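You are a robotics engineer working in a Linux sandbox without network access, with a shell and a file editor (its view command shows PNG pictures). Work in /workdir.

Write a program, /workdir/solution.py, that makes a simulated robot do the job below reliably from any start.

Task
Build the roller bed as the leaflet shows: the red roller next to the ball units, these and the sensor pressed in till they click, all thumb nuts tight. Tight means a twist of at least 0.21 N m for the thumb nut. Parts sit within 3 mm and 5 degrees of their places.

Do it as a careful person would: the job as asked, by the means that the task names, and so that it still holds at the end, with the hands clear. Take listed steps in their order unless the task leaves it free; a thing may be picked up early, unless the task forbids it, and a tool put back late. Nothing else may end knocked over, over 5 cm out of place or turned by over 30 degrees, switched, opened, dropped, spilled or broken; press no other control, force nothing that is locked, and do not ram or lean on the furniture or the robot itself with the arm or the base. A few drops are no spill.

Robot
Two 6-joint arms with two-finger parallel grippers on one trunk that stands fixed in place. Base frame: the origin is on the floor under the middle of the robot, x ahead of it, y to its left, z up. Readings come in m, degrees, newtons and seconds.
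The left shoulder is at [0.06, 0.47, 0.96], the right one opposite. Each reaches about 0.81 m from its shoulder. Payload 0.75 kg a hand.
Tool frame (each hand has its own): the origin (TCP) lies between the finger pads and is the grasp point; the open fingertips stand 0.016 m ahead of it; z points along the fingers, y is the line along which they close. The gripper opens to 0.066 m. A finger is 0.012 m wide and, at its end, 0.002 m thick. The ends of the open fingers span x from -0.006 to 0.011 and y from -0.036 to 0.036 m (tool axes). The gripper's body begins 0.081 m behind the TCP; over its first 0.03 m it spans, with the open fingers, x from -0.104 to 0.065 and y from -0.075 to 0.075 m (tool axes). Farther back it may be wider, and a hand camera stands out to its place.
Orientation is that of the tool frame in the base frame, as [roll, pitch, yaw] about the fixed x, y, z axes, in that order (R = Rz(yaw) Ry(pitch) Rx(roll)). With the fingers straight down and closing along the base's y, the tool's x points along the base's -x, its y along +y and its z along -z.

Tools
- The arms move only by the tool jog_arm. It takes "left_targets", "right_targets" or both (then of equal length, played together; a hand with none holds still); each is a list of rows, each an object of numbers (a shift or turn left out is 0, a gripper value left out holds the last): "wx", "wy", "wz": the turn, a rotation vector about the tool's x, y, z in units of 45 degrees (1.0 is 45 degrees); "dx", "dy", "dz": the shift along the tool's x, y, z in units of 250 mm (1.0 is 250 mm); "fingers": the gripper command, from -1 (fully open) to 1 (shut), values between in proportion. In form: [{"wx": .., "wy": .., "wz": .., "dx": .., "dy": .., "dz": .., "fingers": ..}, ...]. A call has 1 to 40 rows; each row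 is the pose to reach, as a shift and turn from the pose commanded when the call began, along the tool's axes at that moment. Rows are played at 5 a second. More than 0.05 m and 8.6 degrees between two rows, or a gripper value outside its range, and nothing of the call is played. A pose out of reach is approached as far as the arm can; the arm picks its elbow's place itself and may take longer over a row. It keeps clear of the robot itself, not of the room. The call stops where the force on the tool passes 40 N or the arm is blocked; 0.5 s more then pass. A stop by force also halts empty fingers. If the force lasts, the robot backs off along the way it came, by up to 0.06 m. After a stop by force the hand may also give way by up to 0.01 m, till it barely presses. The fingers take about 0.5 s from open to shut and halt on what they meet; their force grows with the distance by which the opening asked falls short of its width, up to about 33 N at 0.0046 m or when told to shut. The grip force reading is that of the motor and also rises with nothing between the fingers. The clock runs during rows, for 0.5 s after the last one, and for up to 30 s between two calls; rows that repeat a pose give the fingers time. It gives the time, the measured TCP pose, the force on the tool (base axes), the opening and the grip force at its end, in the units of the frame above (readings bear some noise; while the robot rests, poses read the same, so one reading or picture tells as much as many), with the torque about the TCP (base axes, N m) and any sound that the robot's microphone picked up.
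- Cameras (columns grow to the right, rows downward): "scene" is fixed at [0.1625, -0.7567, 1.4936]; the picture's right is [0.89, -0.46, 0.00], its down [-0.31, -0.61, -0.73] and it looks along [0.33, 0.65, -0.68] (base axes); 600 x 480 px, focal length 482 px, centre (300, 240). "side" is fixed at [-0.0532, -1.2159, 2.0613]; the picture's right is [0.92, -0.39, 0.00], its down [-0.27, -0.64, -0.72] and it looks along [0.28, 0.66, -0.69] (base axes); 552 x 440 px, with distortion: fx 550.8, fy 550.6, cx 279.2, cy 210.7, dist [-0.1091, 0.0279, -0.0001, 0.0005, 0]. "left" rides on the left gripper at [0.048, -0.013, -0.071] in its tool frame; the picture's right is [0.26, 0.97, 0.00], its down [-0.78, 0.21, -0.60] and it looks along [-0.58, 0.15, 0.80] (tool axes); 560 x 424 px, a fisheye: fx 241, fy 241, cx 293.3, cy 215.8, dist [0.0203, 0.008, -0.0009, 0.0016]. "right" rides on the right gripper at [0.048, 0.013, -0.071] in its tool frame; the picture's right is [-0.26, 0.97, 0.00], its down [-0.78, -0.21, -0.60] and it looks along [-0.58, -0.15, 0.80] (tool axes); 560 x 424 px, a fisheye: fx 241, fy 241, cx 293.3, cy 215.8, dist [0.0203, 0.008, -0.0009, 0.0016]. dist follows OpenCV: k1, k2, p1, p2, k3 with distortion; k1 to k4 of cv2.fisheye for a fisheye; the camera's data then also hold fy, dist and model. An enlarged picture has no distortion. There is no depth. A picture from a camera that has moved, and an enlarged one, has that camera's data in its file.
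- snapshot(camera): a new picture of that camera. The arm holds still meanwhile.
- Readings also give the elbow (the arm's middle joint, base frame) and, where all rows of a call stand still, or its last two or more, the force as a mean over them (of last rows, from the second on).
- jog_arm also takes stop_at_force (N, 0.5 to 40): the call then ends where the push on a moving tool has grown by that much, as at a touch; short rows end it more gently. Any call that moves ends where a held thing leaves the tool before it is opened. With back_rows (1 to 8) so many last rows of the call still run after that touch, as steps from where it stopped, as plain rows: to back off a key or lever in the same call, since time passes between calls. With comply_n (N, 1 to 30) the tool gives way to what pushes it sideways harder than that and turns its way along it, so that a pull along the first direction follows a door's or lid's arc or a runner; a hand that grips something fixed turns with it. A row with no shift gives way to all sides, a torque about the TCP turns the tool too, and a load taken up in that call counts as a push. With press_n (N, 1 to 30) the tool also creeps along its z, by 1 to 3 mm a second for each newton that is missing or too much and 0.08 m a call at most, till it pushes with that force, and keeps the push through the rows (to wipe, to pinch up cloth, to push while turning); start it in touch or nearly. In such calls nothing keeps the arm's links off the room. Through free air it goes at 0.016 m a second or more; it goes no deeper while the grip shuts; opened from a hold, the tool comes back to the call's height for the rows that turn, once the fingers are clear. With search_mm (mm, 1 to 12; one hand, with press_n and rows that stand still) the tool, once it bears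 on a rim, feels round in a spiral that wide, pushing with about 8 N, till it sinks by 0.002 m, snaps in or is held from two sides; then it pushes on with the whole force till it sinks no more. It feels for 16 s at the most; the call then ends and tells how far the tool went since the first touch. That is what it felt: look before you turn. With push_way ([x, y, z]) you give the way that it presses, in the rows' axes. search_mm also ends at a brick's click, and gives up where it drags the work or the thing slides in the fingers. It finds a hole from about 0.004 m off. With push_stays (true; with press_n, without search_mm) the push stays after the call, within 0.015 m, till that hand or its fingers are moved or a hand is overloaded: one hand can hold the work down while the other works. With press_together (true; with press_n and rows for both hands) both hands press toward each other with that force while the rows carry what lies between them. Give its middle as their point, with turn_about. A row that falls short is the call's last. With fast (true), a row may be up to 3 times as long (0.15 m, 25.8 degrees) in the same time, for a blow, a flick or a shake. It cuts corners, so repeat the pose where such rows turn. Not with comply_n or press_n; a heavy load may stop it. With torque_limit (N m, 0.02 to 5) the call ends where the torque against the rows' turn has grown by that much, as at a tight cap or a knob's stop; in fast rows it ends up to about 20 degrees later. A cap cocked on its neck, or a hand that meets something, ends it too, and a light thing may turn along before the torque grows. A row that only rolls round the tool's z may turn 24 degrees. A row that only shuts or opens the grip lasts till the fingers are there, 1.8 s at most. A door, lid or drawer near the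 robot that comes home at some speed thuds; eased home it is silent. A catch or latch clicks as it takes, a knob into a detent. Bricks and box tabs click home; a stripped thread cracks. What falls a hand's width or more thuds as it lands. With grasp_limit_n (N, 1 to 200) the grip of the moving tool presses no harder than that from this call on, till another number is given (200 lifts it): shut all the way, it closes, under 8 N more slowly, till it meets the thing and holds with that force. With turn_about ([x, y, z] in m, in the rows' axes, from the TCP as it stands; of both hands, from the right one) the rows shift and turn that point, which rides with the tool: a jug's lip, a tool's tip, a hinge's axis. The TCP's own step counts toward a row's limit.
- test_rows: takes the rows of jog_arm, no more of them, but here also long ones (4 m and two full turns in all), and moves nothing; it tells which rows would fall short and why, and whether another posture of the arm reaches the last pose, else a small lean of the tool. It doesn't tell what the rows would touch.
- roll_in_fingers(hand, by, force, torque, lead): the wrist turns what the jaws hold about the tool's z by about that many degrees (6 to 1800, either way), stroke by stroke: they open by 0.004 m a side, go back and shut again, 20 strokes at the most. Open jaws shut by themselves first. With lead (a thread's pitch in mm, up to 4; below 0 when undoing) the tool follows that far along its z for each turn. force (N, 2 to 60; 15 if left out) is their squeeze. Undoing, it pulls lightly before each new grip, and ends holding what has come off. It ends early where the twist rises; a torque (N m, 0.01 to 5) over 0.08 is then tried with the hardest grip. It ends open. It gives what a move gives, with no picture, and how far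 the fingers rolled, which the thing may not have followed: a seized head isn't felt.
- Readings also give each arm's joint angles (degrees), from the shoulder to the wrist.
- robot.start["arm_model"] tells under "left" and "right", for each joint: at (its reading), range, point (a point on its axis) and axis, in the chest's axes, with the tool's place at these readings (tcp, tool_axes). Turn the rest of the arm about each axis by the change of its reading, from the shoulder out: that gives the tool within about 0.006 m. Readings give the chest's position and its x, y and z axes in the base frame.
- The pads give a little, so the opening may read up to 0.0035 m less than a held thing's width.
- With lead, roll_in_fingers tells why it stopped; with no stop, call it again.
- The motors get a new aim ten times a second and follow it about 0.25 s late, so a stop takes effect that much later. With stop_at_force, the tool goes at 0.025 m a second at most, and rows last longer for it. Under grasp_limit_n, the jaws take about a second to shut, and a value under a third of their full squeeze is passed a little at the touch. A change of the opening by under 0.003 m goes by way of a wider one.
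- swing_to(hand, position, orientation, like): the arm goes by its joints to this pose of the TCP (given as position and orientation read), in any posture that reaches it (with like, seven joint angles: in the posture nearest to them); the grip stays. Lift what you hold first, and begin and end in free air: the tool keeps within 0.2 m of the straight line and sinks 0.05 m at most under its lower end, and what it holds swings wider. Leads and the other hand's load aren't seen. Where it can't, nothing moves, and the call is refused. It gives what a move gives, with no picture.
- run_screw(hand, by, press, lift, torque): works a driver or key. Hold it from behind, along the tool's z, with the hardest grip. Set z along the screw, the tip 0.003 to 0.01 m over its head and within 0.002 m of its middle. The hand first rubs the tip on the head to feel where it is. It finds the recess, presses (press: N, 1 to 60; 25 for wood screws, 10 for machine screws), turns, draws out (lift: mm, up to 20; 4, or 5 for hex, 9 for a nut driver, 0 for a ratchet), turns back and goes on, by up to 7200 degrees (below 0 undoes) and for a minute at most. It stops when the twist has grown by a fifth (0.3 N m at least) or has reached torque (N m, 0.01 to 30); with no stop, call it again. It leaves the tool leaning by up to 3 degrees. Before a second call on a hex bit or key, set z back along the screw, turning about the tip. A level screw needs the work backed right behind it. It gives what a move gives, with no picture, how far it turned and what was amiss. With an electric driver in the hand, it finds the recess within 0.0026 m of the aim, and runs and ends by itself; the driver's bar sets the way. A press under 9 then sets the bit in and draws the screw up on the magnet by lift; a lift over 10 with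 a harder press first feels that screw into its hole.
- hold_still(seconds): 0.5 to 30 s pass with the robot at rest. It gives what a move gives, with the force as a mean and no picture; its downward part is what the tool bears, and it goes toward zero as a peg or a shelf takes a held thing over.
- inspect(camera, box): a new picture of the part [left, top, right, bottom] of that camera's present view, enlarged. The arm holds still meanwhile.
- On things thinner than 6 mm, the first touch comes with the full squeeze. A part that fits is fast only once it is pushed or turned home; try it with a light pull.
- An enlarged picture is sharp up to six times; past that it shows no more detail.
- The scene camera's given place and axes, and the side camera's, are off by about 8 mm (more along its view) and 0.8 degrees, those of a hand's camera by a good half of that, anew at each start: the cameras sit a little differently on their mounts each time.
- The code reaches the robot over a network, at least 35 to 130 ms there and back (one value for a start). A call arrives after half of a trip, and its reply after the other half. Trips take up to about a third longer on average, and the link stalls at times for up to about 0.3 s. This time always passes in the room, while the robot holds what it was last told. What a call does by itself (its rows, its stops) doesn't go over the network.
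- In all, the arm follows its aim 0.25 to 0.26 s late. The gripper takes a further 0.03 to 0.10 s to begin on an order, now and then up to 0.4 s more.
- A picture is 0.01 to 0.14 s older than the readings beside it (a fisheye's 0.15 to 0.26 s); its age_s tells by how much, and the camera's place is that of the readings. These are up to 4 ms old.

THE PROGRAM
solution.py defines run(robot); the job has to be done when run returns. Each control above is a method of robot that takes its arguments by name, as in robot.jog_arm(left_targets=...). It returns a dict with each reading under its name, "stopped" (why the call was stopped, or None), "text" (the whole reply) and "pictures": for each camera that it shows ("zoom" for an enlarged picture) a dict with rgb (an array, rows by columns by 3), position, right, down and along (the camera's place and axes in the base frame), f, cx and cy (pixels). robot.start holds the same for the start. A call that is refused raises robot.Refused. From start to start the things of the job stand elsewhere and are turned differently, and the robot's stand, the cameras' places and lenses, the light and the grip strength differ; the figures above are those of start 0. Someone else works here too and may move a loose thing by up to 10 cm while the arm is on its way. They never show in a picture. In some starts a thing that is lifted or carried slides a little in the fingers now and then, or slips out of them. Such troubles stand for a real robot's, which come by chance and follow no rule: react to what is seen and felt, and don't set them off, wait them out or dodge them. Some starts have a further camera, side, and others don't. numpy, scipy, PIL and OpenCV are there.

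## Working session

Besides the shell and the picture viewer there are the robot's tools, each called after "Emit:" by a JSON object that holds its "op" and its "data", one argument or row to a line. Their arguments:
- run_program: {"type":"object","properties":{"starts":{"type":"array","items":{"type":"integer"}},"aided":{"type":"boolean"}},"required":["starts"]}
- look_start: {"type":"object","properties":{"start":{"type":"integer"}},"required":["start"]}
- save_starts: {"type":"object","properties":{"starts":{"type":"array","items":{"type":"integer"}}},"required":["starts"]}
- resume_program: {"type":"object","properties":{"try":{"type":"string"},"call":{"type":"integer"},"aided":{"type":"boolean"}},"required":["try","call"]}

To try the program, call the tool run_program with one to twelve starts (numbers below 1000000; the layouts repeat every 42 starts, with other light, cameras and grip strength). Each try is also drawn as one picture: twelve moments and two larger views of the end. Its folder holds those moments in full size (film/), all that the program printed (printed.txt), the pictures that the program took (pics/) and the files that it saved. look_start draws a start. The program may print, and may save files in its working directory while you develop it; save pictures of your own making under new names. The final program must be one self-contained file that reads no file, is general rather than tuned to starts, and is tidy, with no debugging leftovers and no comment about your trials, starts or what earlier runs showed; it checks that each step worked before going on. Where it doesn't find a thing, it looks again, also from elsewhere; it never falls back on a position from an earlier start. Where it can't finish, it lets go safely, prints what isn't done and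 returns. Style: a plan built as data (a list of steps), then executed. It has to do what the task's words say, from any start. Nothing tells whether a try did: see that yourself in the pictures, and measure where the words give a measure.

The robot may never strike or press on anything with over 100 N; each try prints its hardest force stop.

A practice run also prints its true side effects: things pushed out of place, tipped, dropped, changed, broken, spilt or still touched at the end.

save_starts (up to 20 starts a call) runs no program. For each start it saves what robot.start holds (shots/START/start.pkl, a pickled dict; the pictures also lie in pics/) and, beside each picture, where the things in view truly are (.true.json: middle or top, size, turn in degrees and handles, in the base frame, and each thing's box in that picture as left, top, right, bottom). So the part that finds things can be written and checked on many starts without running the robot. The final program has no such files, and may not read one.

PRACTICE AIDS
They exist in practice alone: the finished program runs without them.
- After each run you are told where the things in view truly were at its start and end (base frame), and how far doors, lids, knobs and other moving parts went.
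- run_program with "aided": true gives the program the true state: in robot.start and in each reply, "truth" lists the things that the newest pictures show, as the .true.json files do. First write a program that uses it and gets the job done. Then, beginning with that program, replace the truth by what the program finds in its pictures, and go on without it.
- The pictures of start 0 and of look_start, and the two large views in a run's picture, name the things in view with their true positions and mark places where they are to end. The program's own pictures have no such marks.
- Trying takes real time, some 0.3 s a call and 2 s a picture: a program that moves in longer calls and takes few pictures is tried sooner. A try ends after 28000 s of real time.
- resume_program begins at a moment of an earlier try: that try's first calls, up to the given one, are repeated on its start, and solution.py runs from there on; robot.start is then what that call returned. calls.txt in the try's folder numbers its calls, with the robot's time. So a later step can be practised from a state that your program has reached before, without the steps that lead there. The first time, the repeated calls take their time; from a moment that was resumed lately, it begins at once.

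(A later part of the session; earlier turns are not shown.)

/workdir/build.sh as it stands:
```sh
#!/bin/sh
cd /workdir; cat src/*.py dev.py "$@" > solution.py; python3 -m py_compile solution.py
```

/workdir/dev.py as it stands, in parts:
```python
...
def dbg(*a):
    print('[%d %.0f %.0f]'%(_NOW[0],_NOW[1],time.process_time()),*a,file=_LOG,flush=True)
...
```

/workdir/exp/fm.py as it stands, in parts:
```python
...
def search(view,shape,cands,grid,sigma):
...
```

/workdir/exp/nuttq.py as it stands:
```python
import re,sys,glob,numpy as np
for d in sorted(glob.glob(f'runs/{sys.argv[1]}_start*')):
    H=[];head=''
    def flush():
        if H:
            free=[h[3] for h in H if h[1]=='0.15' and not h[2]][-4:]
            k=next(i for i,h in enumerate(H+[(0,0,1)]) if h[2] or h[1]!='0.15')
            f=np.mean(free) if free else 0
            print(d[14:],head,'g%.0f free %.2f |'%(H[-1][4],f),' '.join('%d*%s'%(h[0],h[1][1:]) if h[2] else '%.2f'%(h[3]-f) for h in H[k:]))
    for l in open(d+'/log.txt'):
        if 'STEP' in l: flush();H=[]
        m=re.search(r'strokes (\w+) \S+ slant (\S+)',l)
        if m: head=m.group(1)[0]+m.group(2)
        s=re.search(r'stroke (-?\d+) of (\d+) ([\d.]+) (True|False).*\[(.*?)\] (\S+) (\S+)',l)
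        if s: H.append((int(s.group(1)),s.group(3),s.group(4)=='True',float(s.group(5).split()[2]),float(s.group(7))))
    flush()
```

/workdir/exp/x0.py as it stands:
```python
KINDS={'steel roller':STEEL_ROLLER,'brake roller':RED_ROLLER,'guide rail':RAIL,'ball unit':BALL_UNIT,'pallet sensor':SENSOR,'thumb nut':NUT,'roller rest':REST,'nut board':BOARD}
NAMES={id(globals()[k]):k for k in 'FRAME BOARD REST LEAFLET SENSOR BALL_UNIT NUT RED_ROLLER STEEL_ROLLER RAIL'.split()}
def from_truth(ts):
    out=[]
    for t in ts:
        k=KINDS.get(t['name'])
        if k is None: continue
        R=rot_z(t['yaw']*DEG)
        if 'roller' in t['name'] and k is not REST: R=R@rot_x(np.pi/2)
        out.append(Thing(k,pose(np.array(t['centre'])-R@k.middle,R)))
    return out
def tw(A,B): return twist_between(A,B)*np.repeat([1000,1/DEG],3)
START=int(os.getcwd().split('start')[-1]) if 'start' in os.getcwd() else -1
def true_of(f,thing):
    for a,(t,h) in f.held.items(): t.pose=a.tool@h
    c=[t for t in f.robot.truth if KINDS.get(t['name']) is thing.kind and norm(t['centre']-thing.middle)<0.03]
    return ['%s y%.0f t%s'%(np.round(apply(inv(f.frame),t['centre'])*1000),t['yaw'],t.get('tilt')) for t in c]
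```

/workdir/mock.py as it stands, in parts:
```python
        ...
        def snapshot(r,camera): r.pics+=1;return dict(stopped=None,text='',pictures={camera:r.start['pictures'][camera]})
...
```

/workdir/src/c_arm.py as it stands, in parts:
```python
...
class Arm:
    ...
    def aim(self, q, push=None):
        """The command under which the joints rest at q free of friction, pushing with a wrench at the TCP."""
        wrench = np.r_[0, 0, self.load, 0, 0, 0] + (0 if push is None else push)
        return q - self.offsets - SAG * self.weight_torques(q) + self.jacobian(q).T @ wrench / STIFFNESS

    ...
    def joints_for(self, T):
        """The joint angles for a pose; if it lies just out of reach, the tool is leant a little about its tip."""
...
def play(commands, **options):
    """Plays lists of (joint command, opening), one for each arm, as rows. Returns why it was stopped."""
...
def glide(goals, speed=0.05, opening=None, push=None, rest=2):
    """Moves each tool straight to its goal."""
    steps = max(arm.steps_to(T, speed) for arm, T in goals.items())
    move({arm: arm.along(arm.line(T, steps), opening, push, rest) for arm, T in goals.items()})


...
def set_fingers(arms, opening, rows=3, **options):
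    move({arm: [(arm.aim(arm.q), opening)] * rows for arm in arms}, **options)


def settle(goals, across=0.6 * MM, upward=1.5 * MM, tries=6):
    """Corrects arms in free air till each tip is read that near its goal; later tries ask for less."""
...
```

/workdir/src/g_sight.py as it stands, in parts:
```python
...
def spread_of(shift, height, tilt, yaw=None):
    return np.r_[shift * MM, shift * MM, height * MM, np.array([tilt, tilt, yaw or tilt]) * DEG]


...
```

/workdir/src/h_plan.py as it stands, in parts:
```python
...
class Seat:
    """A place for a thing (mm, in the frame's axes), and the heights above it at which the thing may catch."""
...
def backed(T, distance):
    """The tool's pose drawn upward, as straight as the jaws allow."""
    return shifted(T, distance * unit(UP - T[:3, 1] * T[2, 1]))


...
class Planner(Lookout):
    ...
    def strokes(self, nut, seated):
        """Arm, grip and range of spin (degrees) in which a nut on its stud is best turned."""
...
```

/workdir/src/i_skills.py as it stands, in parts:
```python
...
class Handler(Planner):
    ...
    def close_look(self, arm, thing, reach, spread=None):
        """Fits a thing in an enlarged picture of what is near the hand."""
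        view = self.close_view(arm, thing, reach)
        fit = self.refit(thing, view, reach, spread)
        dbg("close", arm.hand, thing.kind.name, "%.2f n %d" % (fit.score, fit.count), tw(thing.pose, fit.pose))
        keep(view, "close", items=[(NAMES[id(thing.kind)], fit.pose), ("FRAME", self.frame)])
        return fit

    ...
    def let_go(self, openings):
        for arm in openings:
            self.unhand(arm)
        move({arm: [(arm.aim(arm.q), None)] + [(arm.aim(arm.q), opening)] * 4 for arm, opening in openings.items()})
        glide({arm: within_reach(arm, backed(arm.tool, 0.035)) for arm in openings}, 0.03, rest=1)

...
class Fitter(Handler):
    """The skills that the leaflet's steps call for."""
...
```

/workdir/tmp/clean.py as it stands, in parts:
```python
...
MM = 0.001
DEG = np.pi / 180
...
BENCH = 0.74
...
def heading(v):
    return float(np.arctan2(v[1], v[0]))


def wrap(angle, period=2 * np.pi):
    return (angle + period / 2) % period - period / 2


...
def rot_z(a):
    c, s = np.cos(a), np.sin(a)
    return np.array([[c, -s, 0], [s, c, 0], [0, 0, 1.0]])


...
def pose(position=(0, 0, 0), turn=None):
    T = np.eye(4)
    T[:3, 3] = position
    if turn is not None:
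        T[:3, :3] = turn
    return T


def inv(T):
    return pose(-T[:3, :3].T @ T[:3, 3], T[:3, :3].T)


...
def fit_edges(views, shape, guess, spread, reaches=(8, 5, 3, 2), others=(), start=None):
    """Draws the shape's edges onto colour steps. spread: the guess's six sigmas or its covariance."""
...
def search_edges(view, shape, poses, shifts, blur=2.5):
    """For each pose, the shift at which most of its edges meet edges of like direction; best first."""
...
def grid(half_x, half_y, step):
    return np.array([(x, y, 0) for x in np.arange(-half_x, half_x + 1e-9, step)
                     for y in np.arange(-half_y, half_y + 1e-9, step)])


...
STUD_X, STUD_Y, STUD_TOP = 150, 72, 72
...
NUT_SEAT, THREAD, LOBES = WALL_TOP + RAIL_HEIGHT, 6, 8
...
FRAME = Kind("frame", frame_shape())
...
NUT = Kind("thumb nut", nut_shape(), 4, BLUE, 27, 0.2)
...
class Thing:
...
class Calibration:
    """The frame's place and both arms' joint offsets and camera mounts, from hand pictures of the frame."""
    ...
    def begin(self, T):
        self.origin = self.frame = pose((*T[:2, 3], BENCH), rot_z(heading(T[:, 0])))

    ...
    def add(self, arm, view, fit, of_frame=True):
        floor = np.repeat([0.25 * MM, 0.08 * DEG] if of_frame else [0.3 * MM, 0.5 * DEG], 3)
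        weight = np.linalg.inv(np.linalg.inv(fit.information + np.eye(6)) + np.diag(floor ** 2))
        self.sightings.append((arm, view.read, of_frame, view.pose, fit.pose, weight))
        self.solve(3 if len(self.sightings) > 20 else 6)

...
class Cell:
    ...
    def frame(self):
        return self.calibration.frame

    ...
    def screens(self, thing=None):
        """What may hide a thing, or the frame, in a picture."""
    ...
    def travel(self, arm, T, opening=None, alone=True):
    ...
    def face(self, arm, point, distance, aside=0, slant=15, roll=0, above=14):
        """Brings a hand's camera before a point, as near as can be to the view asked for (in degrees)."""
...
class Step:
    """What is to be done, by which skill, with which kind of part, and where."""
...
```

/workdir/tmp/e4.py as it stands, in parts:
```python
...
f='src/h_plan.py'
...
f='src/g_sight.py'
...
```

View /workdir/tmp/a.png

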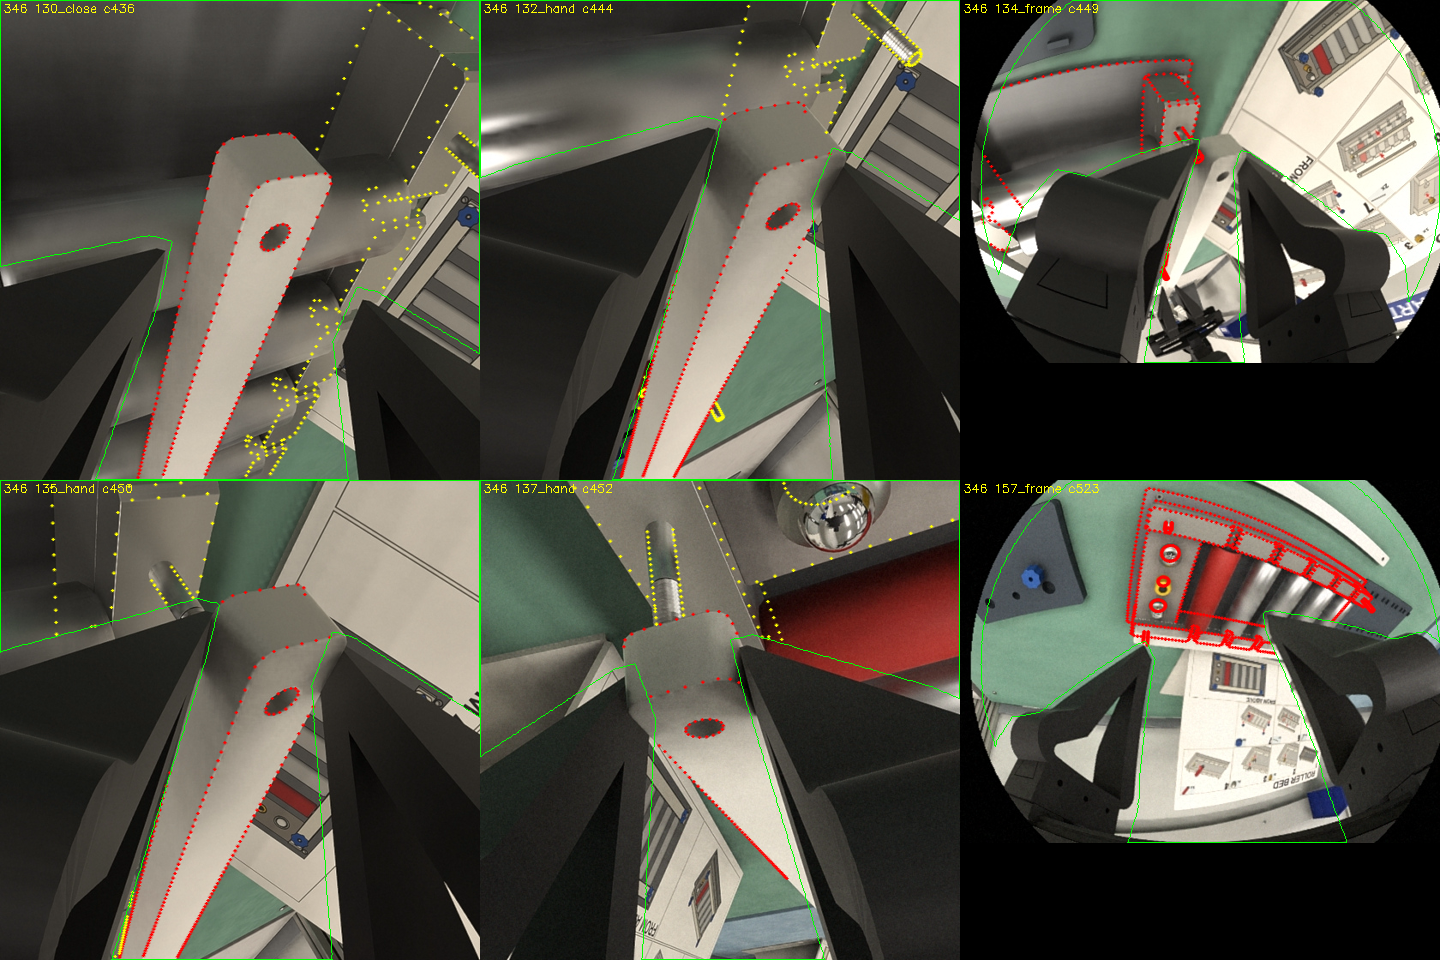

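```bash
cd /workdir && python3 exp/nuttq.py 028 | cut -c1-200; grep -h "seated? guide" runs/02[38]_*/log.txt | awk '{print $7}' | sort | tr '\n' ' '
```

```text
336 l40 g33 free 0.12 | 22*.15 43*.33 14*.33
336 r30 g33 free 0.09 | 27*.15 8*.33 13*.33
336 l0 g32 free 0.04 | 170*.15 9*.33 6*.33
336 r0 g33 free 0.03 | 161*.15 22*.33 4*.33
337 l40 g20 free 0.16 | 1*.15 0.13 5*.33 0.16 0.07 7*.25
337 r30 g20 free 0.10 | 63*.15 0.12 16*.33 17*.33
337 l0 g20 free 0.03 | 175*.15 20*.33 19*.33
337 r0 g20 free 0.03 | 157*.15 16*.33 17*.33
338 l30 g34 free 0.14 | 17*.15 0.29 8*.33 5*.33
338 r0 g33 free 0.05 | 158*.15 15*.33 19*.33
338 l0 g33 free 0.09 | 173*.15 8*.33 7*.33
338 r0 g33 free 0.03 | 151*.15 14*.33 13*.33
339 l0 g33 free 0.07 | 165*.15 0.12 18*.33 19*.33
339 r30 g33 free 0.10 | 32*.15 0.16 22*.33 0.14 24*.33
339 l-5 g33 free 0.11 | 173*.15 6*.33 6*.33
339 r0 g33 free 0.01 | 161*.15 23*.33 24*.33
341 l30 g33 free 0.10 | 61*.15 23*.33 2*.33
341 r0 g33 free 0.04 | 160*.15 27*.33 2*.33
341 l0 g33 free 0.02 | 173*.15 3*.33 8*.33
341 r0 g33 free 0.03 | 147*.15 9*.33 4*.33
347 l30 g33 free 0.03 | 44*.15 0.16 15*.33 18*.33
347 r35 g33 free 0.15 | 34*.15 10*.33 2*.33
347 l-5 g33 free 0.10 | 167*.15 13*.33 8*.33
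347 r5 g32 free 0.06 | 166*.15 14*.33 23*.33
351 l0 g33 free 0.06 | 159*.15 16*.33 0.37 29*.33 2*.33
351 r25 g34 free 0.03 | 30*.15 44*.33 10*.33
351 l0 g33 free 0.01 | 169*.15 10*.33 12*.33
351 r0 g33 free 0.04 | 165*.15 9*.33 10*.33
352 l0 g30 free 0.04 | 158*.15 34*.33 4*.33
352 r15 g30 free 0.07 | 30*.15 43*.33 14*.33
352 l-5 g30 free 0.09 | 165*.15 11*.33 12*.33
352 r5 g30 free 0.11 | 170*.15 6*.33 9*.33
354 l35 g33 free 0.11 | 25*.15 30*.33 1*.33
354 r40 g33 free 0.15 | 67*.15 8*.33 2*.33
354 l0 g33 free 0.02 | 170*.15 23*.33 5*.33
354 r0 g33 free 0.04 | 162*.15 15*.33 2*.33
362 l0 g33 free 0.03 | 171*.15 13*.33 2*.33
362 r0 g33 free 0.03 | 162*.15 27*.33 1*.33
362 l-5 g33 free 0.02 | 170*.15 6*.33 3*.33
362 r-5 g33 free -0.00 | 159*.15 8*.33 5*.33
363 l54 g20 free 0.08 | -0.15 0.15 0.10 0.10 0.14 0.14 0.12 0.14 0.12 0.10 0.12
363 l54 g20 free 0.12 | 0.19 0.12 0.02 0.08 0.12 0.09 0.12 0.10 0.08 0.08 0.12
363 l54 g20 free 0.00 | 6*.15 0.15 0.17 0.17 0.22 0.21 0.23 0.18 0.01 0.29 0.17 0.25
363 l54 g20 free 0.00 | 22*.15 0.20 0.27 0.22 0.22 1*.25 0.21 0.24 0.04 0.23 0.19 0.22 0.17
363 l54 g20 free 0.00 | 7*.15 0.25 0.22 0.21 0.27 0.25 0.10 0.24 0.25 2*.25 0.24 0.18 0.13
363 l54 g20 free 0.19 | 0.04 -0.02 -0.01 0.04 0.03 -0.03 0.01 -0.08 -0.04 5*.25 -0.10 2*.25
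363 r40 g20 free 0.13 | 15*.15 18*.33 -0.11 21*.33
363 l35 g21 free 0.20 | 0.09 -0.10 -0.00 -0.07 0.02 50*.25 0.08 52*.25
363 r0 g20 free 0.05 | 170*.15 21*.33 53*.33
0.87 0.89 0.90 0.90 0.92 0.92 0.92 0.92 0.93 0.93 0.94 0.94 0.94 0.94 0.94 0.94 0.94 0.94 0.95 0.95 0.95 0.95 0.95 0.95 0.95 0.95 0.95 0.95 0.95 0.96 0.96 0.96 0.97 0.97 0.97 0.97 0.97 0.97 0.98 0.98 0.98 0.98 0.99 0.99 
```

```bash
cd /workdir && awk '/STEP tighten the far left/{f=1} f' runs/028_start363/log.txt | sed -E 's/ +/ /g' | cut -c1-150 | grep -E "stroke|nut |STEP|TROUBLE" | grep -v "close left" | awk '/does not come tight/{c++} c<1' | tail -42
```

```text
[1091 1811 211] stroke 24 of 22 0.15 False [-0.16 0.77 -1.46] [-10.68 3.35 3.69] [ 0.18 -0.26 0.09] 26.6 20.6
[1093 1812 211] nut -2.8 [-0.41 -0.54 0.17] []
[1096 1817 211] stroke 23 of 22 0.15 False [0. 0.41 1.06] [-6.42 1.01 0.87] [ 0.05 -0.31 0.18] 26.6 19.7
[1098 1818 211] nut 0.5 [-0.48 -0.31 0.37] []
[1101 1824 211] stroke 23 of 22 0.15 False [-0.24 0.59 0.7 ] [-8.06 1.57 1.23] [-0.05 -0.28 0.16] 27.0 19.7
[1103 1825 211] nut -0.7 [-0.43 -0.44 0.17] []
[1106 1829 211] stroke 23 of 22 0.15 False [ 0.29 0.01 -0.37] [-9.58 2.95 2.72] [ 0.11 -0.25 0.07] 27.0 20.5
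[1108 1830 211] nut -2.4 [-0.54 -0.44 -0.06] []
[1111 1835 211] stroke 23 of 22 0.15 False [0.3 0.17 2.15] [-10.04 2.81 1.48] [ 0.18 -0.2 0.1 ] 26.3 20.4
[1113 1837 212] nut -0.9 [-0.58 -0.32 -0. ] []
[1116 1842 212] stroke 23 of 22 0.15 False [-0.64 1.41 -0.61] [-10.92 3.53 3.75] [ 0.07 -0.27 0.11] 26.6 20.0
[1118 1843 212] nut -0.9 [-0.36 -0.34 0.17] []
[1122 1850 212] stroke 23 of 22 0.15 False [-0.09 0.46 0.47] [-10. 2.56 2.78] [ 0.12 -0.28 0.12] 27.0 20.5
[1124 1851 212] nut 0.6 [-0.27 -0.38 0.19] []
[1127 1855 212] stroke 23 of 22 0.15 False [0.37 0.03 0.17] [-9.45 2.83 2.93] [ 0.08 -0.22 0.03] 26.6 20.0
[1129 1856 212] nut -3.9 [-0.57 -0.31 -0.23] []
[1132 1862 212] stroke 23 of 22 0.15 False [0.05 0.32 1.04] [-15.57 6.31 4.83] [ 0.11 -0.24 0.12] 26.3 19.8
[1134 1863 212] nut -0.4 [-0.5 -0.44 -0.22] []
[1137 1868 212] stroke 23 of 22 0.15 False [-0.16 0.44 0.2 ] [-13.86 5.38 4.61] [-0.1 -0.11 0.03] 26.6 20.1
[1139 1869 212] nut -17.7 [-0.5 -0.36 -0.25] []
[1146 1882 212] stroke 22 of 22 0.33 False [-0.43 0.87 -2.3 ] [-8.21 3.41 3.87] [ 0.1 0.12 -0.07] 27.0 19.9
[1148 1883 212] nut -17.1 [-0.18 -0.49 -0.22] []
[1152 1893 212] stroke 23 of 22 0.33 False [ 0.31 -0.29 0.95] [-9.98 3.06 2.2 ] [ 0.01 -0.17 0.23] 27.0 19.5
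[1154 1894 212] nut -18.8 [-0.51 -0.53 -0.43] []
[1157 1901 212] stroke 22 of 22 0.33 False [-0.38 0.44 -0.81] [-13.18 4.76 4.32] [ 0. -0.15 0.18] 27.0 19.7
[1159 1902 213] nut -21.6 [-0.37 -0.43 -0.28] []
[1166 1916 213] stroke 22 of 22 0.25 False [-1.11 1.06 -2.9 ] [-12.82 4.79 5.27] [ 0.05 -0.13 0.18] 27.0 19.7
[1168 1917 213] nut -21.5 [-0.18 -0.3 -0.19] []
[1173 1927 213] stroke 23 of 22 0.25 False [-0.47 0.18 0.13] [-12.04 4.27 3.66] [ 0.03 -0.17 0.22] 27.0 20.3
[1175 1928 213] nut -21.3 [-0.36 -0.11 -0.19] []
[1182 1942 213] stroke 22 of 22 0.25 False [ 0.6 -0.16 1.92] [-11.33 3.72 3.23] [-0.04 -0.14 0.22] 27.0 19.9
[1184 1943 213] nut -21.6 [-0.33 -0.34 -0.25] []
[1190 1955 213] stroke 23 of 22 0.25 False [ 0.28 0.01 -0.4 ] [-12.64 4.18 3.72] [ 0.04 -0.14 0.2 ] 27.0 19.9
[1192 1956 213] nut -21.8 [-0.18 -0.4 -0.27] []
[1196 1965 213] stroke 23 of 22 0.25 False [ 0.23 -0.23 0.44] [-13.01 4.61 3.85] [-0.03 -0.11 0.22] 27.0 19.9
[1198 1966 213] nut -22.0 [-0.36 -0.42 -0.31] []
[1203 1976 213] stroke 23 of 22 0.25 False [ 0.1 -0.02 -0.72] [-12.1 3.91 3.57] [ 0.02 -0.14 0.2 ] 27.0 19.9
[1205 1978 214] nut -22.0 [-0.35 -0.5 -0.23] []
[1209 1986 214] stroke 22 of 22 0.25 False [-0.05 0.16 0.22] [-13.58 4.8 4.2 ] [ 0.02 -0.07 0.17] 27.0 20.3
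[1211 1987 214] nut -21.6 [-0.49 -0.5 -0.3 ] []
[1214 1996 214] stroke 22 of 22 0.25 False [ 0.2 -0.23 0.09] [-12.07 3.92 3.55] [-0.03 -0.12 0.2 ] 26.6 20.0
[1216 1997 214] nut -21.7 [-0.43 -0.41 -0.14] []
```

```bash
cd /workdir && cat exp/nutturns.py | head -30; cat > exp/nutex.py <<'EOF'
import sys,glob,re
for run in sys.argv[1:]:
  for d in sorted(glob.glob(f'runs/{run}_start*')):
    out=[];tot=None;name=None
    for l in open(d+'/log.txt'):
        if 'STEP tighten' in l:
            n=l.split('STEP')[1]
            if n!=name:
                if tot: out.append((hand,tot,g,hist))
                tot=0;name=n;hist=[]
        m=re.search(r'strokes (\w)\w+ \S+ slant (-?\d+)',l)
        if m: hand=m[1]+m[2]
        m=re.search(r'\] stroke (-?\d+) of .* (\S+)$',l)
        if m: turn=float(m[1]);g=float(m[2])
        m=re.search(r'\] nut (-?[\d.]+)',l)
        if m: tot+=turn+float(m[1]);hist.append(tot)
    if tot: out.append((hand,tot,g,hist))
    print(d[5:],' | '.join('%s g%.0f %4.0f (%2.0f)'%(h,g,t,t%45) for h,t,g,hist in out))
EOF
python3 exp/nutex.py 023 028
```

```text
import re,sys,glob
run=sys.argv[1]
for d in sorted(glob.glob(f'runs/{run}_start*')):
    L=open(d+'/log.txt').read().split('\n')
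    y=None;tot=0;out=[];hist=[]
    def flush():
        if hist: print(d[5:],'total %.0f'%tot,'final yaw',y,' '.join(hist[-7:]))
    for l in L:
        if 'STEP' in l: flush();hist=[];tot=0;y=None
        m=re.search(r"y(-?\d+) t",l)
        if 'hover' in l and m: y=int(m.group(1))
        s=re.search(r'stroke (-?\d+) of (\d+) ([\d.]+) (True|False)',l)
        if s: last=s
        if '] nut' in l and m:
            n=int(m.group(1));t=int(last.group(1))
            if y is None: y=n+t
            dd=(y-n-t+180)%360-180+t
            tot+=dd;y=n;hist.append('%d/%d%s'%(dd,t,'*'+last.group(3) if last.group(4)=='True' else ''))
    flush()
023_start20 l25 g32 2201 (41) | r35 g33 2209 ( 4) | l-5 g34 2193 (33) | r0 g33 2187 (27)
023_start21 
023_start22 l35 g33 2182 (22) | r15 g32 2205 ( 0) | l0 g33 2202 (42) | r0 g33 2195 (35)
023_start23 l0 g32 2245 (40) | r15 g31 2300 ( 5) | l-5 g32 2179 (19) | r-5 g32 2180 (20)
023_start24 l35 g29 2212 ( 7) | r0 g29 2198 (38) | l-5 g28 2197 (37) | r-5 g29 2182 (22)
023_start25 l25 g26 2333 (38) | r20 g26 2436 ( 6) | l0 g26 2291 (41) | r0 g26 2231 (26)
023_start26 l0 g33 2243 (38) | r0 g34 2199 (39) | l0 g33 2204 (44) | r-5 g33 2195 (35)
023_start27 
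023_start28 l40 g24 2330 (35) | r30 g24 2204 (44) | l5 g23 2228 (23) | r0 g24 2246 (41)
023_start29 l25 g33 2351 (11) | r30 g33 2256 ( 6) | l-5 g33 2192 (32) | r-5 g33 2196 (36)
028_start336 l40 g33 2259 ( 9) | r30 g33 2192 (32) | l0 g32 2196 (36) | r0 g33 2199 (39)
028_start337 l40 g20 2338 (43) | r30 g20 2234 (29) | l0 g20 2200 (40) | r0 g20 2193 (33)
028_start338 l30 g34 2257 ( 7) | r0 g33 2199 (39) | l0 g33 2196 (36) | r0 g33 2187 (27)
028_start339 l0 g33 2250 (44) | r30 g33 2347 ( 7) | l-5 g33 2195 (35) | r0 g33 2244 (39)
028_start341 l30 g33 2204 (44) | r0 g33 2197 (37) | l0 g33 2201 (41) | r0 g33 2187 (27)
028_start346 
028_start347 l30 g33 2258 ( 8) | r35 g33 2203 (43) | l-5 g33 2197 (37) | r5 g32 2201 (41)
028_start351 l0 g33 2282 (32) | r25 g34 2213 ( 8) | l0 g33 2206 ( 2) | r0 g33 2197 (37)
028_start352 l0 g30 2197 (37) | r15 g30 2205 ( 0) | l-5 g30 2193 (33) | r5 g30 2197 (37)
028_start354 l35 g33 2210 ( 5) | r40 g33 2206 ( 2) | l0 g33 2202 (42) | r0 g33 2195 (35)
028_start362 l0 g33 2197 (37) | r0 g33 2200 (40) | l-5 g33 2197 (37) | r-5 g33 2196 (36)
028_start363 l54 g20 2831 (41) | r40 g20 2223 (18) | l35 g21 2733 (33) | r0 g20 2244 (39)
```

```bash
cd /workdir && for s in 023_start23 023_start24; do echo $s; grep -E "\] stroke .* (0.33|0.25|0.15 True)|STOPPED.*(torque|twist)|\] nut |STEP tighten" runs/$s/log.txt | sed -E 's/ +/ /g; s/STOPPED jog_arm stopped in //; s/the commanded.*//' | grep -A2 -E "row|STEP" | grep -v "^--" | cut -c1-170 | tail -24; done
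```

```text
023_start23
[794 1494 112] STEP tighten the near left thumb nut
[837 1591 116] stroke 203 of 202 0.15 False [-0.85 -0.81 2.03] [ 7.42 -6.46 0.33] [0.18 0.15 0.09] 26.9 32.8
[839 1592 116] nut -0.7 [-0.13 0.15 5.66] []
[913 1770 118] row 20 (left hand): the torque grew by the amount asked; 
[913 1770 118] stroke 150 of 202 0.15 True [-0.12 -0.34 0.34] [-2.4 2.7 -0.8] [-0.13 -0.12 -0.18] 26.2 31.9
[916 1772 118] nut 1.5 [0.18 0.07 0.14] []
[921 1782 118] row 10 (left hand): the torque grew by the amount asked; 
[921 1782 118] stroke 19 of 68 0.33 True [-0.06 0.66 -0.76] [-3.4 3.8 -0.2] [-0.2 -0.15 -0.26] 26.2 32.4
[924 1784 118] nut -10.6 [-0.08 0.1 0.12] []
[929 1791 118] row 4 (left hand): the torque grew by the amount asked; 
[929 1791 118] stroke 4 of 68 0.33 True [0.07 0.32 0.45] [-1.5 2. -1.4] [-0.16 -0.13 -0.33] 26.9 31.9
[932 1793 118] nut -3.7 [ 0.06 0.15 -0.03] []
[937 1800 118] STEP tighten the near right thumb nut
[970 1874 124] nut -1.0 [0.22 0.23 5.22] []
[977 1890 124] nut -1.8 [0.18 0.32 4.67] []
[1042 2037 125] row 20 (right hand): the torque grew by the amount asked; 
[1042 2037 125] stroke 148 of 202 0.15 True [0.46 0.06 0.36] [ 0.2 0.8 -0.3] [-0.17 0.15 -0.14] 26.2 31.7
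[1045 2039 125] nut 3.0 [ 0.22 0.46 -0.11] []
[1048 2046 125] row 8 (right hand): the torque grew by the amount asked; 
[1048 2046 125] stroke 15 of 68 0.33 True [ 0.84 -0.12 0.14] [-5.6 -5.8 0.5] [ 0.28 -0.34 -0.13] 26.2 31.8
[1051 2048 125] nut -9.1 [-0.01 0.22 -0.11] []
[1054 2055 125] row 10 (right hand): the torque grew by the amount asked; 
[1054 2055 125] stroke 18 of 68 0.33 True [0.14 0.14 0.02] [-6. -5.4 -0.3] [ 0.33 -0.27 -0.14] 26.2 32.1
[1057 2057 126] nut -15.8 [-0.09 0.35 -0.08] []
023_start24
[873 1714 195] STEP tighten the near left thumb nut
[917 1799 198] nut -0.4 [0.15 0.03 5.73] []
[926 1820 198] nut 0.8 [0.13 0.34 5.08] []
[994 1971 199] row 23 (left hand): the torque grew by the amount asked; 
[994 1971 199] stroke 176 of 202 0.15 True [-0.02 -0.38 -0.84] [-3.9 5. 1.1] [-0.17 0.14 -0.28] 26.2 29.7
[997 1973 199] nut -7.3 [-0.16 0.11 0.23] []
[1002 1984 199] row 11 (left hand): the torque grew by the amount asked; 
[1002 1984 199] stroke 23 of 68 0.33 True [ 0.08 -0.53 0.7 ] [-5.3 5.9 -0.4] [-0.26 -0.1 -0.08] 26.2 28.6
[1005 1986 199] nut -13.1 [ 0.09 0.14 -0.09] []
[1012 1997 199] row 3 (left hand): the torque grew by the amount asked; 
[1012 1997 199] stroke 2 of 68 0.33 True [ 0.09 -0.06 0.22] [ 3.2 -3.6 0.1] [ 0.22 0.19 -0.17] 26.9 28.3
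[1015 1999 199] nut -2.2 [0.16 0.26 0.14] []
[1020 2006 200] STEP tighten the near right thumb nut
[1053 2074 204] stroke 202 of 202 0.15 False [ 0.33 -1.3 1.9 ] [9.51 6.93 0.11] [ 0.01 0.47 -0.04] 26.9 29.4
[1055 2075 204] nut -0.1 [-0.17 -0.4 5.16] []
[1125 2244 206] row 20 (right hand): the torque grew by the amount asked; 
[1125 2244 206] stroke 150 of 202 0.15 True [ 0.46 -0.53 1.21] [-1.5 -0.2 0. ] [-0.06 0.18 -0.27] 26.4 29.6
[1128 2246 206] nut 1.1 [-0.12 -0.02 -0.24] []
[1131 2253 206] row 12 (right hand): the torque grew by the amount asked; 
[1131 2253 206] stroke 24 of 68 0.33 True [-0.73 0.56 -0.76] [-0.7 0.6 -0.1] [ 0.14 -0.02 -0.1 ] 26.2 28.5
[1134 2255 206] nut -12.8 [-0.09 -0.18 -0.32] []
[1137 2260 206] row 3 (right hand): the torque grew by the amount asked; 
[1137 2260 206] stroke 2 of 68 0.33 True [ 0.19 -0.34 -0.47] [1.1 0.8 0. ] [ 0.04 0.04 -0.15] 26.7 28.6
[1140 2262 206] nut -0.7 [-0.24 -0.06 -0.26] []
```

```bash
cd /workdir && cat exp/xr.py; ls exp; tail -5 runs/023_start23/calls.txt; grep -E "calibrated|leaflet" runs/023_start23/log.txt | cut -c1-150; tail -8 runs/023_start23/log.txt | cut -c1-150
```

```text
DONE,UNTIL=8,11
_plan=make_plan;_screens=Cell.screens
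def make_plan():
    p=_plan();built=p[3:3+DONE]
    def screens(c,thing=None):
        return _screens(c,thing)+[(s.kind.shape,c.frame@s.seat.pose) for s in built if not s.seat.holder]
    Cell.screens=screens
    def mark(f):
        for s in built:
            t=Thing(s.kind,np.eye(4));f.things.append(t);f.build_in(t,s.seat)
    return p[:2]+[Step('mark',mark)]+p[2:3+UNTIL]
ATTEMPTS=4
a1.py
a2.py
a3.py
a4.py
a5.py
a6.py
a7.py
a8.py
b1.py
c1.py
c2.py
c3.py
c4.py
c5.py
c6.py
c7.py
c8.py
c9.py
cal.pkl
cal2.pkl
chk.py
ds.py
e1.py
e2.py
e3.py
e4.py
e5.py
e5m.py
ext.py
ext2.py
far.py
far2.py
far3.py
fm.py
frames.pkl
g1.py
g2.py
g3.py
geo.py
gl.py
h1.py
ins.py
k1.py
kin0.py
l1.py
m1.py
m10.py
m11.py
m12.py
m13.py
m14.py
m2.py
m3.py
m4.py
m5.py
m6.py
m7.py
m8.py
m9.py
m9s.py
map.py
mkw.py
mount_0_left.pkl
mount_0_right.pkl
mount_12_left.pkl
mount_12_right.pkl
mount_2_left.pkl
mount_2_right.pkl
nutex.py
nuttq.py
nutturns.py
p1.py
p2.py
p3.py
pl.py
r1.py
r26.py
s2.py
settle.py
shiftw.py
sv.py
t1.py
t1o.py
w.py
worlds
x0.py
x1.py
x2.py
x3.py
x4.py
xr.py
1059 2060.9 s jog_arm
1060 2064.5 s jog_arm
1061 2064.6 s snapshot
1062 2064.9 s inspect
1063 2069.2 s jog_arm
[40 89 6] calibrated left [ 0.58  0.28 -0.2   0.25  1.73  4.97] [474.53  24.83 739.53] [2. 1. 1. 1. 2. 1. 1. 0. 0. 7. 3. 0. 1. 2. 1. 0. 1. 2. 1.]
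[40 89 6] calibrated right [ 0.4  -0.14  0.3   0.8  -2.01  0.97] [474.53  24.83 739.53] [2. 1. 1. 1. 2. 1. 1. 0. 0. 7. 3. 0. 1. 2. 1. 0. 1. 2. 1.]
[40 89 6] STEP find the leaflet
[42 95 6] leaflet 0.7935181856155396 157 [0.67 0.15 0.74]
[79 154 7] leaflet refined 0.5581582188606262 239 [-3.13 -0.49 -0.03  0.    0.   -0.72]
[1051 2048 125] close right thumb nut 0.86 n 103 [-0.25  0.22  0.   -0.33  0.15 -6.14]
[1051 2048 125] nut -9.1 [-0.01  0.22 -0.11] []
[1054 2055 125] STOPPED jog_arm stopped in row 10 (right hand): the torque grew by the amount asked; the commanded pose is now the measured one
[1054 2055 125] stroke 18 of 68 0.33 True [0.14 0.14 0.02] [-6.  -5.4 -0.3] [ 0.33 -0.27 -0.14] 26.2 32.1
[1057 2057 126] close right thumb nut 0.87 n 103 [ 0.13  0.08  0.02 -0.28  0.24 -2.49]
[1057 2057 126] nut -15.8 [-0.09  0.35 -0.08] []
[1061 2064 126] sight right doubt 1.5 score 0.78 n 281 [4.]
[1062 2064 126] seated? thumb nut 0.88 [-0.19  0.57 -0.37] 0.6
```

```bash
cd /workdir && cat > exp/tq.py <<'EOF'
def probe(f):
    for end,side in ((1,-1),(-1,-1),(-1,1)):
        seat=Seat((end*STUD_X,side*STUD_Y,NUT_SEAT));nut=Thing(NUT,f.frame@seat.pose);f.things.append(nut)
        arm,grip,last,first=f.strokes(nut,nut.pose)
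        tool=lambda spin: pose(nut.pose[:3,3],rot_z(spin*DEG))@grip
        op=NUT.width+12*MM;mid=(first+last)/2+30
        f.travel(arm,backed(tool(mid),0.03),op)
        def look():
            fit=f.close_look(arm,nut,3*MM,spread_of(2,3,2,20));nut.pose=pose(fit.pose[:3,3],rot_z(heading(fit.pose[:,0])));return heading(fit.pose[:,0])/DEG
        look();glide({arm:tool(mid)},0.03);ph=look()
        s0=mid+wrap(ph+22.5-mid,45)
        glide({arm:tool(s0)},0.03);settle({arm:tool(s0)},0.6*MM)
        set_fingers([arm],0.0,4)
        for k in range(0,46):
            s=s0-1.5*k
            play({arm:[(arm.aim(arm.joints_for(tool(s))),0.0)]*3})
            tq=arm.torque[2];rd=wrap(heading((arm.tool@inv(grip))[:,0])/DEG-s0,360)
            f.robot.snapshot(camera=arm.hand) if k%2==0 else 0
            dbg('TQ',arm.hand,'cmd %.1f read %.1f tq %.2f open %.1f'%(s-s0,rd,tq,arm.opening/MM),true_of(f,nut) if k%2==0 else '')
        set_fingers([arm],op);dbg('TQ phase',ph,look(),true_of(f,nut))
        f.let_go({arm:op})
def make_plan(): return [Step('cal',Fitter.calibrate),Step('probe',probe)]
ATTEMPTS=1
EOF
./build.sh exp/x0.py exp/tq.py
```

```text
(no output)
```

Emit:
{"op": "resume_program", "data": {
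  "try": "023_start23",
  "call": 1063,
  "aided": true
}}

```text
start 23: the program ran to its end; ended at 2097 s after 16 calls; force stops 0; side effects: none; picture: runs/029_start23/film.png
truly, at the start (base frame, m): steel roller middle [0.327, 0.416, 0.756], turned -82.0 degrees; steel roller middle [0.52, 0.434, 0.761], turned -88.0 degrees; steel roller middle [0.524, 0.334, 0.761], turned -88.0 degrees; steel roller middle [0.511, 0.228, 0.756], turned 106.0 degrees; brake roller middle [0.522, 0.384, 0.761], turned -88.0 degrees; guide rail middle [0.28, -0.018, 0.747], turned 86.0 degrees; guide rail middle [0.335, 0.02, 0.747], turned -90.0 degrees; ball unit middle [0.539, -0.271, 0.76], turned -82.0 degrees; ball unit middle [0.556, -0.39, 0.76], turned -82.0 degrees; pallet sensor middle [0.548, -0.33, 0.758], turned -82.0 degrees; thumb nut middle [0.365, -0.142, 0.749], turned -110.0 degrees; thumb nut middle [0.332, -0.284, 0.749], turned -130.0 degrees; thumb nut middle [0.298, -0.35, 0.749], turned 105.0 degrees; thumb nut middle [0.552, -0.449, 0.754], turned -145.0 degrees; nut board middle [0.513, -0.335, 0.748], turned -82.0 degrees; roller rest middle [0.522, 0.384, 0.745], turned -88.0 degrees
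truly, at the end (base frame, m): steel roller middle [0.476, 0.144, 0.778], turned -90.0 degrees; steel roller middle [0.474, 0.092, 0.778], turned -90.0 degrees; steel roller middle [0.476, 0.04, 0.778], turned -90.0 degrees; steel roller middle [0.474, -0.012, 0.778], turned -90.0 degrees; brake roller middle [0.475, -0.064, 0.778], turned 90.0 degrees; guide rail middle [0.547, 0.02, 0.792], turned 90.0 degrees; guide rail middle [0.403, 0.02, 0.792], turned -90.0 degrees; ball unit middle [0.511, -0.12, 0.779], turned -81.0 degrees; ball unit middle [0.439, -0.12, 0.779], turned -66.0 degrees; pallet sensor middle [0.475, -0.12, 0.777], turned -59.0 degrees; thumb nut middle [0.403, -0.13, 0.807], turned 109.0 degrees; thumb nut middle [0.547, 0.17, 0.807], turned -111.0 degrees; thumb nut middle [0.403, 0.17, 0.807], turned -101.0 degrees; thumb nut middle [0.547, -0.13, 0.807], turned 172.0 degrees; roller rest middle [0.522, 0.384, 0.745], turned -88.0 degrees; nut board middle [0.513, -0.335, 0.748], turned -82.0 degrees
cal: the frame is not to be seen
Not done: cal; probe
```

```bash
cd /workdir && cat > exp/known.py <<'EOF'
_mp=make_plan;_screens=Cell.screens
def known_frame(xy,done):
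    built=_mp()[3:3+done]
    Cell.screens=lambda c,thing=None:_screens(c,thing)+[(s.kind.shape,c.frame@s.seat.pose) for s in built if s.kind is not NUT or thing is None]
    def ff(c,arm):
        T=pose((*xy,BENCH),rot_z(-np.pi/2));c.calibration.begin(T)
        c.face(arm,T[:3,3],0.44,-12,25,0,20);view=arm.look()
        fits=[fit_edges([view],FRAME.shape,S,[0.02,0.02,0.015,0.05,0.05,0.05],(8,6,5,4,3,2),[(a,S@inv(T)@b) for a,b in c.screens()]) for S in search_edges(view,FRAME.shape,[T@pose(turn=rot_z(a*DEG)) for a in range(-8,9,2)],grid(0.04,0.04,0.004))[:4]]
        fit=max(fits,key=lambda f:f.score);dbg('first',fit.score,fit.pose[:3,3])
        c.calibration.begin(fit.pose);c.calibration.add(arm,view,fit);return view
    Cell.find_frame=ff
    Calibration.review=lambda s,p:None
EOF
echo "known_frame((0.475,0.02),14)" >> exp/tq.py; ./build.sh exp/x0.py exp/known.py exp/tq.py
```

```text
(no output)
```

Emit:
{"op": "resume_program", "data": {
  "try": "023_start23",
  "call": 1063,
  "aided": true
}}

```text
start 23: the program ran to its end; ended at 2400 s after 282 calls; force stops 0; side effects: none; picture: runs/030_start23/film.png
truly, at the start (base frame, m): steel roller middle [0.327, 0.416, 0.756], turned -82.0 degrees; steel roller middle [0.52, 0.434, 0.761], turned -88.0 degrees; steel roller middle [0.524, 0.334, 0.761], turned -88.0 degrees; steel roller middle [0.511, 0.228, 0.756], turned 106.0 degrees; brake roller middle [0.522, 0.384, 0.761], turned -88.0 degrees; guide rail middle [0.28, -0.018, 0.747], turned 86.0 degrees; guide rail middle [0.335, 0.02, 0.747], turned -90.0 degrees; ball unit middle [0.539, -0.271, 0.76], turned -82.0 degrees; ball unit middle [0.556, -0.39, 0.76], turned -82.0 degrees; pallet sensor middle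 [0.548, -0.33, 0.758], turned -82.0 degrees; thumb nut middle [0.365, -0.142, 0.749], turned -110.0 degrees; thumb nut middle [0.332, -0.284, 0.749], turned -130.0 degrees; thumb nut middle [0.298, -0.35, 0.749], turned 105.0 degrees; thumb nut middle [0.552, -0.449, 0.754], turned -145.0 degrees; nut board middle [0.513, -0.335, 0.748], turned -82.0 degrees; roller rest middle [0.522, 0.384, 0.745], turned -88.0 degrees
truly, at the end (base frame, m): steel roller middle [0.476, 0.144, 0.778], turned -90.0 degrees; steel roller middle [0.474, 0.092, 0.778], turned -90.0 degrees; steel roller middle [0.476, 0.04, 0.778], turned -90.0 degrees; steel roller middle [0.474, -0.012, 0.778], turned -90.0 degrees; brake roller middle [0.475, -0.064, 0.778], turned 90.0 degrees; guide rail middle [0.547, 0.02, 0.792], turned 90.0 degrees; guide rail middle [0.403, 0.02, 0.792], turned -90.0 degrees; ball unit middle [0.511, -0.12, 0.779], turned -81.0 degrees; ball unit middle [0.439, -0.12, 0.779], turned -66.0 degrees; pallet sensor middle [0.475, -0.12, 0.777], turned -59.0 degrees; thumb nut middle [0.403, -0.13, 0.807], turned 95.0 degrees; thumb nut middle [0.547, 0.17, 0.807], turned -120.0 degrees; thumb nut middle [0.403, 0.17, 0.807], turned -115.0 degrees; thumb nut middle [0.547, -0.13, 0.807], turned 172.0 degrees; roller rest middle [0.522, 0.384, 0.745], turned -88.0 degrees; nut board middle [0.513, -0.335, 0.748], turned -82.0 degrees
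The roller bed is built.
```

```bash
cd /workdir; grep -E "TQ|SOUND|TROUBLE|calibrated|first" runs/030_start23/log.txt | sed -E 's/^\[[0-9 ]*\] //; s/ +/ /g; s/\[.\[[^]]*\]//; s/ t(None|[0-9.]+).\]//; s/TQ (left|right) cmd//; s/read //; s/tq //; s/open //' | paste - - | cut -c1-150
```

```text
first 0.760703980922699 [0.47 0. 0.73]	calibrated left [ 0.66 0.09 -0.16 0.21 1.81 5.09] [475.28 25.28 741.4 ] [1. 0. 1. 0. 8. 3. 3. 1. 1. 1. 2. 8. 9.
calibrated right [ 0.39 -0.21 0.17 0.84 -1.93 0.84] [475.28 25.28 741.4 ] [1. 0. 1. 0. 8. 3. 3. 1. 1. 1. 2. 8. 9. 3. 0. 0. 1. 3. 2.]	 0.0 -0.1 0.02 26
 -1.5 -0.2 0.22 26.6 	 -3.0 -0.6 0.30 26.6  y108
 -4.5 -1.8 0.32 26.6 	 -6.0 -3.3 0.37 26.6  y106
 -7.5 -4.8 0.36 26.6 	 -9.0 -6.3 0.37 26.6  y104
 -10.5 -7.9 0.35 26.6 	 -12.0 -9.7 0.35 26.9  y103
 -13.5 -11.2 0.30 26.9 	 -15.0 -12.7 0.27 26.9  y103
 -16.5 -14.2 0.33 26.9 	 -18.0 -15.8 0.26 26.9  y102
 -19.5 -17.6 0.24 26.9 	 -21.0 -19.0 0.23 26.9  y101
 -22.5 -20.8 0.19 26.6 	 -24.0 -22.5 0.20 26.6  y101
 -25.5 -24.6 0.17 26.2 	 -27.0 -26.2 0.05 26.2  y101
 -28.5 -27.3 0.12 26.2 	 -30.0 -28.5 0.21 26.2  y101
 -31.5 -29.9 0.27 26.2 	 -33.0 -31.0 0.27 26.2  y101
 -34.5 -32.1 0.34 26.2 	 -36.0 -33.2 0.36 26.2  y100
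 -37.5 -34.5 0.44 26.2 	 -39.0 -35.6 0.44 26.2  y99
 -40.5 -37.2 0.47 26.2 	 -42.0 -39.0 0.42 26.6  y98
 -43.5 -40.7 0.41 26.6 	 -45.0 -42.1 0.37 26.6  y97
 -46.5 -43.7 0.39 26.6 	 -48.0 -45.3 0.38 26.6  y96
 -49.5 -47.0 0.36 26.9 	 -51.0 -48.7 0.32 26.9  y96
 -52.5 -50.4 0.27 26.9 	 -54.0 -52.2 0.29 26.9  y95
 -55.5 -53.6 0.23 26.9 	 -57.0 -55.0 0.21 26.9  y95
 -58.5 -56.9 0.19 26.6 	 -60.0 -58.6 0.18 26.6  y95
 -61.5 -60.2 0.15 26.6 	 -63.0 -62.1 0.09 26.2  y95
 -64.5 -63.4 0.17 26.2 	 -66.0 -64.5 0.20 26.2  y95
 -67.5 -65.8 0.26 26.2 	TQ phase -25.153982169251627 -39.67531706117856  y95
 0.0 0.2 0.05 26.6  y-101	 -1.5 0.1 0.21 26.6 
 -3.0 -0.8 0.32 26.6  y-102	 -4.5 -1.9 0.36 26.6 
 -6.0 -3.4 0.42 26.6  y-105	 -7.5 -4.7 0.42 26.6 
 -9.0 -6.0 0.41 26.6  y-106	 -10.5 -8.0 0.38 26.9 
 -12.0 -9.4 0.31 26.9  y-107	 -13.5 -11.3 0.33 26.9 
 -15.0 -12.7 0.31 26.9  y-108	 -16.5 -14.2 0.32 26.9 
 -18.0 -15.8 0.31 26.9  y-108	 -19.5 -17.6 0.30 26.9 
 -21.0 -19.5 0.22 26.6  y-109	 -22.5 -21.1 0.16 26.6 
 -24.0 -23.1 0.13 26.6  y-109	 -25.5 -24.5 0.14 26.2 
 -27.0 -26.4 0.07 26.2  y-109	 -28.5 -27.2 0.20 26.2 
 -30.0 -28.3 0.20 26.2  y-109	 -31.5 -29.6 0.28 26.2 
 -33.0 -30.6 0.35 26.2  y-110	 -34.5 -31.8 0.35 26.2 
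 -36.0 -33.1 0.45 26.2  y-110	 -37.5 -34.4 0.48 26.2 
 -39.0 -35.8 0.46 26.2  y-111	 -40.5 -37.4 0.41 26.2 
 -42.0 -39.1 0.40 26.6  y-112	 -43.5 -40.5 0.37 26.6 
 -45.0 -42.3 0.44 26.6  y-113	 -46.5 -43.9 0.42 26.6 
 -48.0 -45.7 0.37 26.9  y-114	 -49.5 -47.0 0.34 26.9 
 -51.0 -48.9 0.33 26.9  y-114	 -52.5 -50.4 0.31 26.9 
 -54.0 -52.1 0.30 26.9  y-115	 -55.5 -53.6 0.26 26.9 
 -57.0 -55.2 0.28 26.6  y-115	 -58.5 -57.1 0.23 26.6 
 -60.0 -58.7 0.15 26.6  y-115	 -61.5 -60.2 0.21 26.2 
 -63.0 -62.1 0.17 26.2  y-115	 -64.5 -63.7 0.05 26.2 
 -66.0 -64.1 0.27 26.2  y-115	 -67.5 -65.3 0.31 26.2 
TQ phase -100.81071274709105 -114.32741286029807  y-115	 0.0 0.0 0.00 26.6  y-111
 -1.5 -0.4 0.13 26.6 	 -3.0 -2.1 0.08 26.2  y-111
 -4.5 -3.4 0.13 26.2 	 -6.0 -4.6 0.17 26.2  y-111
 -7.5 -5.9 0.22 26.2 	 -9.0 -6.9 0.31 26.2  y-111
 -10.5 -8.2 0.35 26.2 	 -12.0 -9.3 0.37 26.2  y-112
 -13.5 -11.0 0.41 26.2 	 -15.0 -12.0 0.45 26.2  y-113
 -16.5 -13.3 0.46 26.2 	 -18.0 -15.1 0.41 26.2  y-114
 -19.5 -16.8 0.39 26.6 	 -21.0 -18.3 0.40 26.6  y-114
 -22.5 -20.0 0.33 26.6 	 -24.0 -21.7 0.32 26.6  y-115
 -25.5 -23.0 0.34 26.9 	 -27.0 -24.9 0.33 26.9  y-116
 -28.5 -27.1 0.25 26.9 	 -30.0 -27.8 0.26 26.9  y-116
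 -31.5 -29.6 0.27 26.9 	 -33.0 -31.7 0.21 26.9  y-116
 -34.5 -33.2 0.19 26.6 	 -36.0 -34.6 0.20 26.6  y-116
 -37.5 -36.4 0.13 26.6 	 -39.0 -38.2 0.07 26.2  y-116
 -40.5 -39.5 0.07 26.2 	 -42.0 -40.8 0.17 26.2  y-117
 -43.5 -41.8 0.24 26.2 	 -45.0 -43.1 0.27 26.2  y-117
 -46.5 -44.4 0.34 26.2 	 -48.0 -45.5 0.38 26.2  y-117
 -49.5 -46.7 0.41 26.2 	 -51.0 -48.0 0.44 26.2  y-118
 -52.5 -49.5 0.49 26.2 	 -54.0 -51.6 0.40 26.6  y-119
 -55.5 -52.9 0.39 26.6 	 -57.0 -54.3 0.37 26.6  y-119
 -58.5 -56.2 0.35 26.6 	 -60.0 -57.9 0.29 26.9  y-120
 -61.5 -59.8 0.32 26.9 	 -63.0 -60.9 0.25 26.9  y-120
 -64.5 -62.7 0.23 26.9 	 -66.0 -64.5 0.21 26.9  y-120
 -67.5 -65.9 0.26 26.9 	TQ phase -19.91248627541756 15.39926912279882  y-120
```

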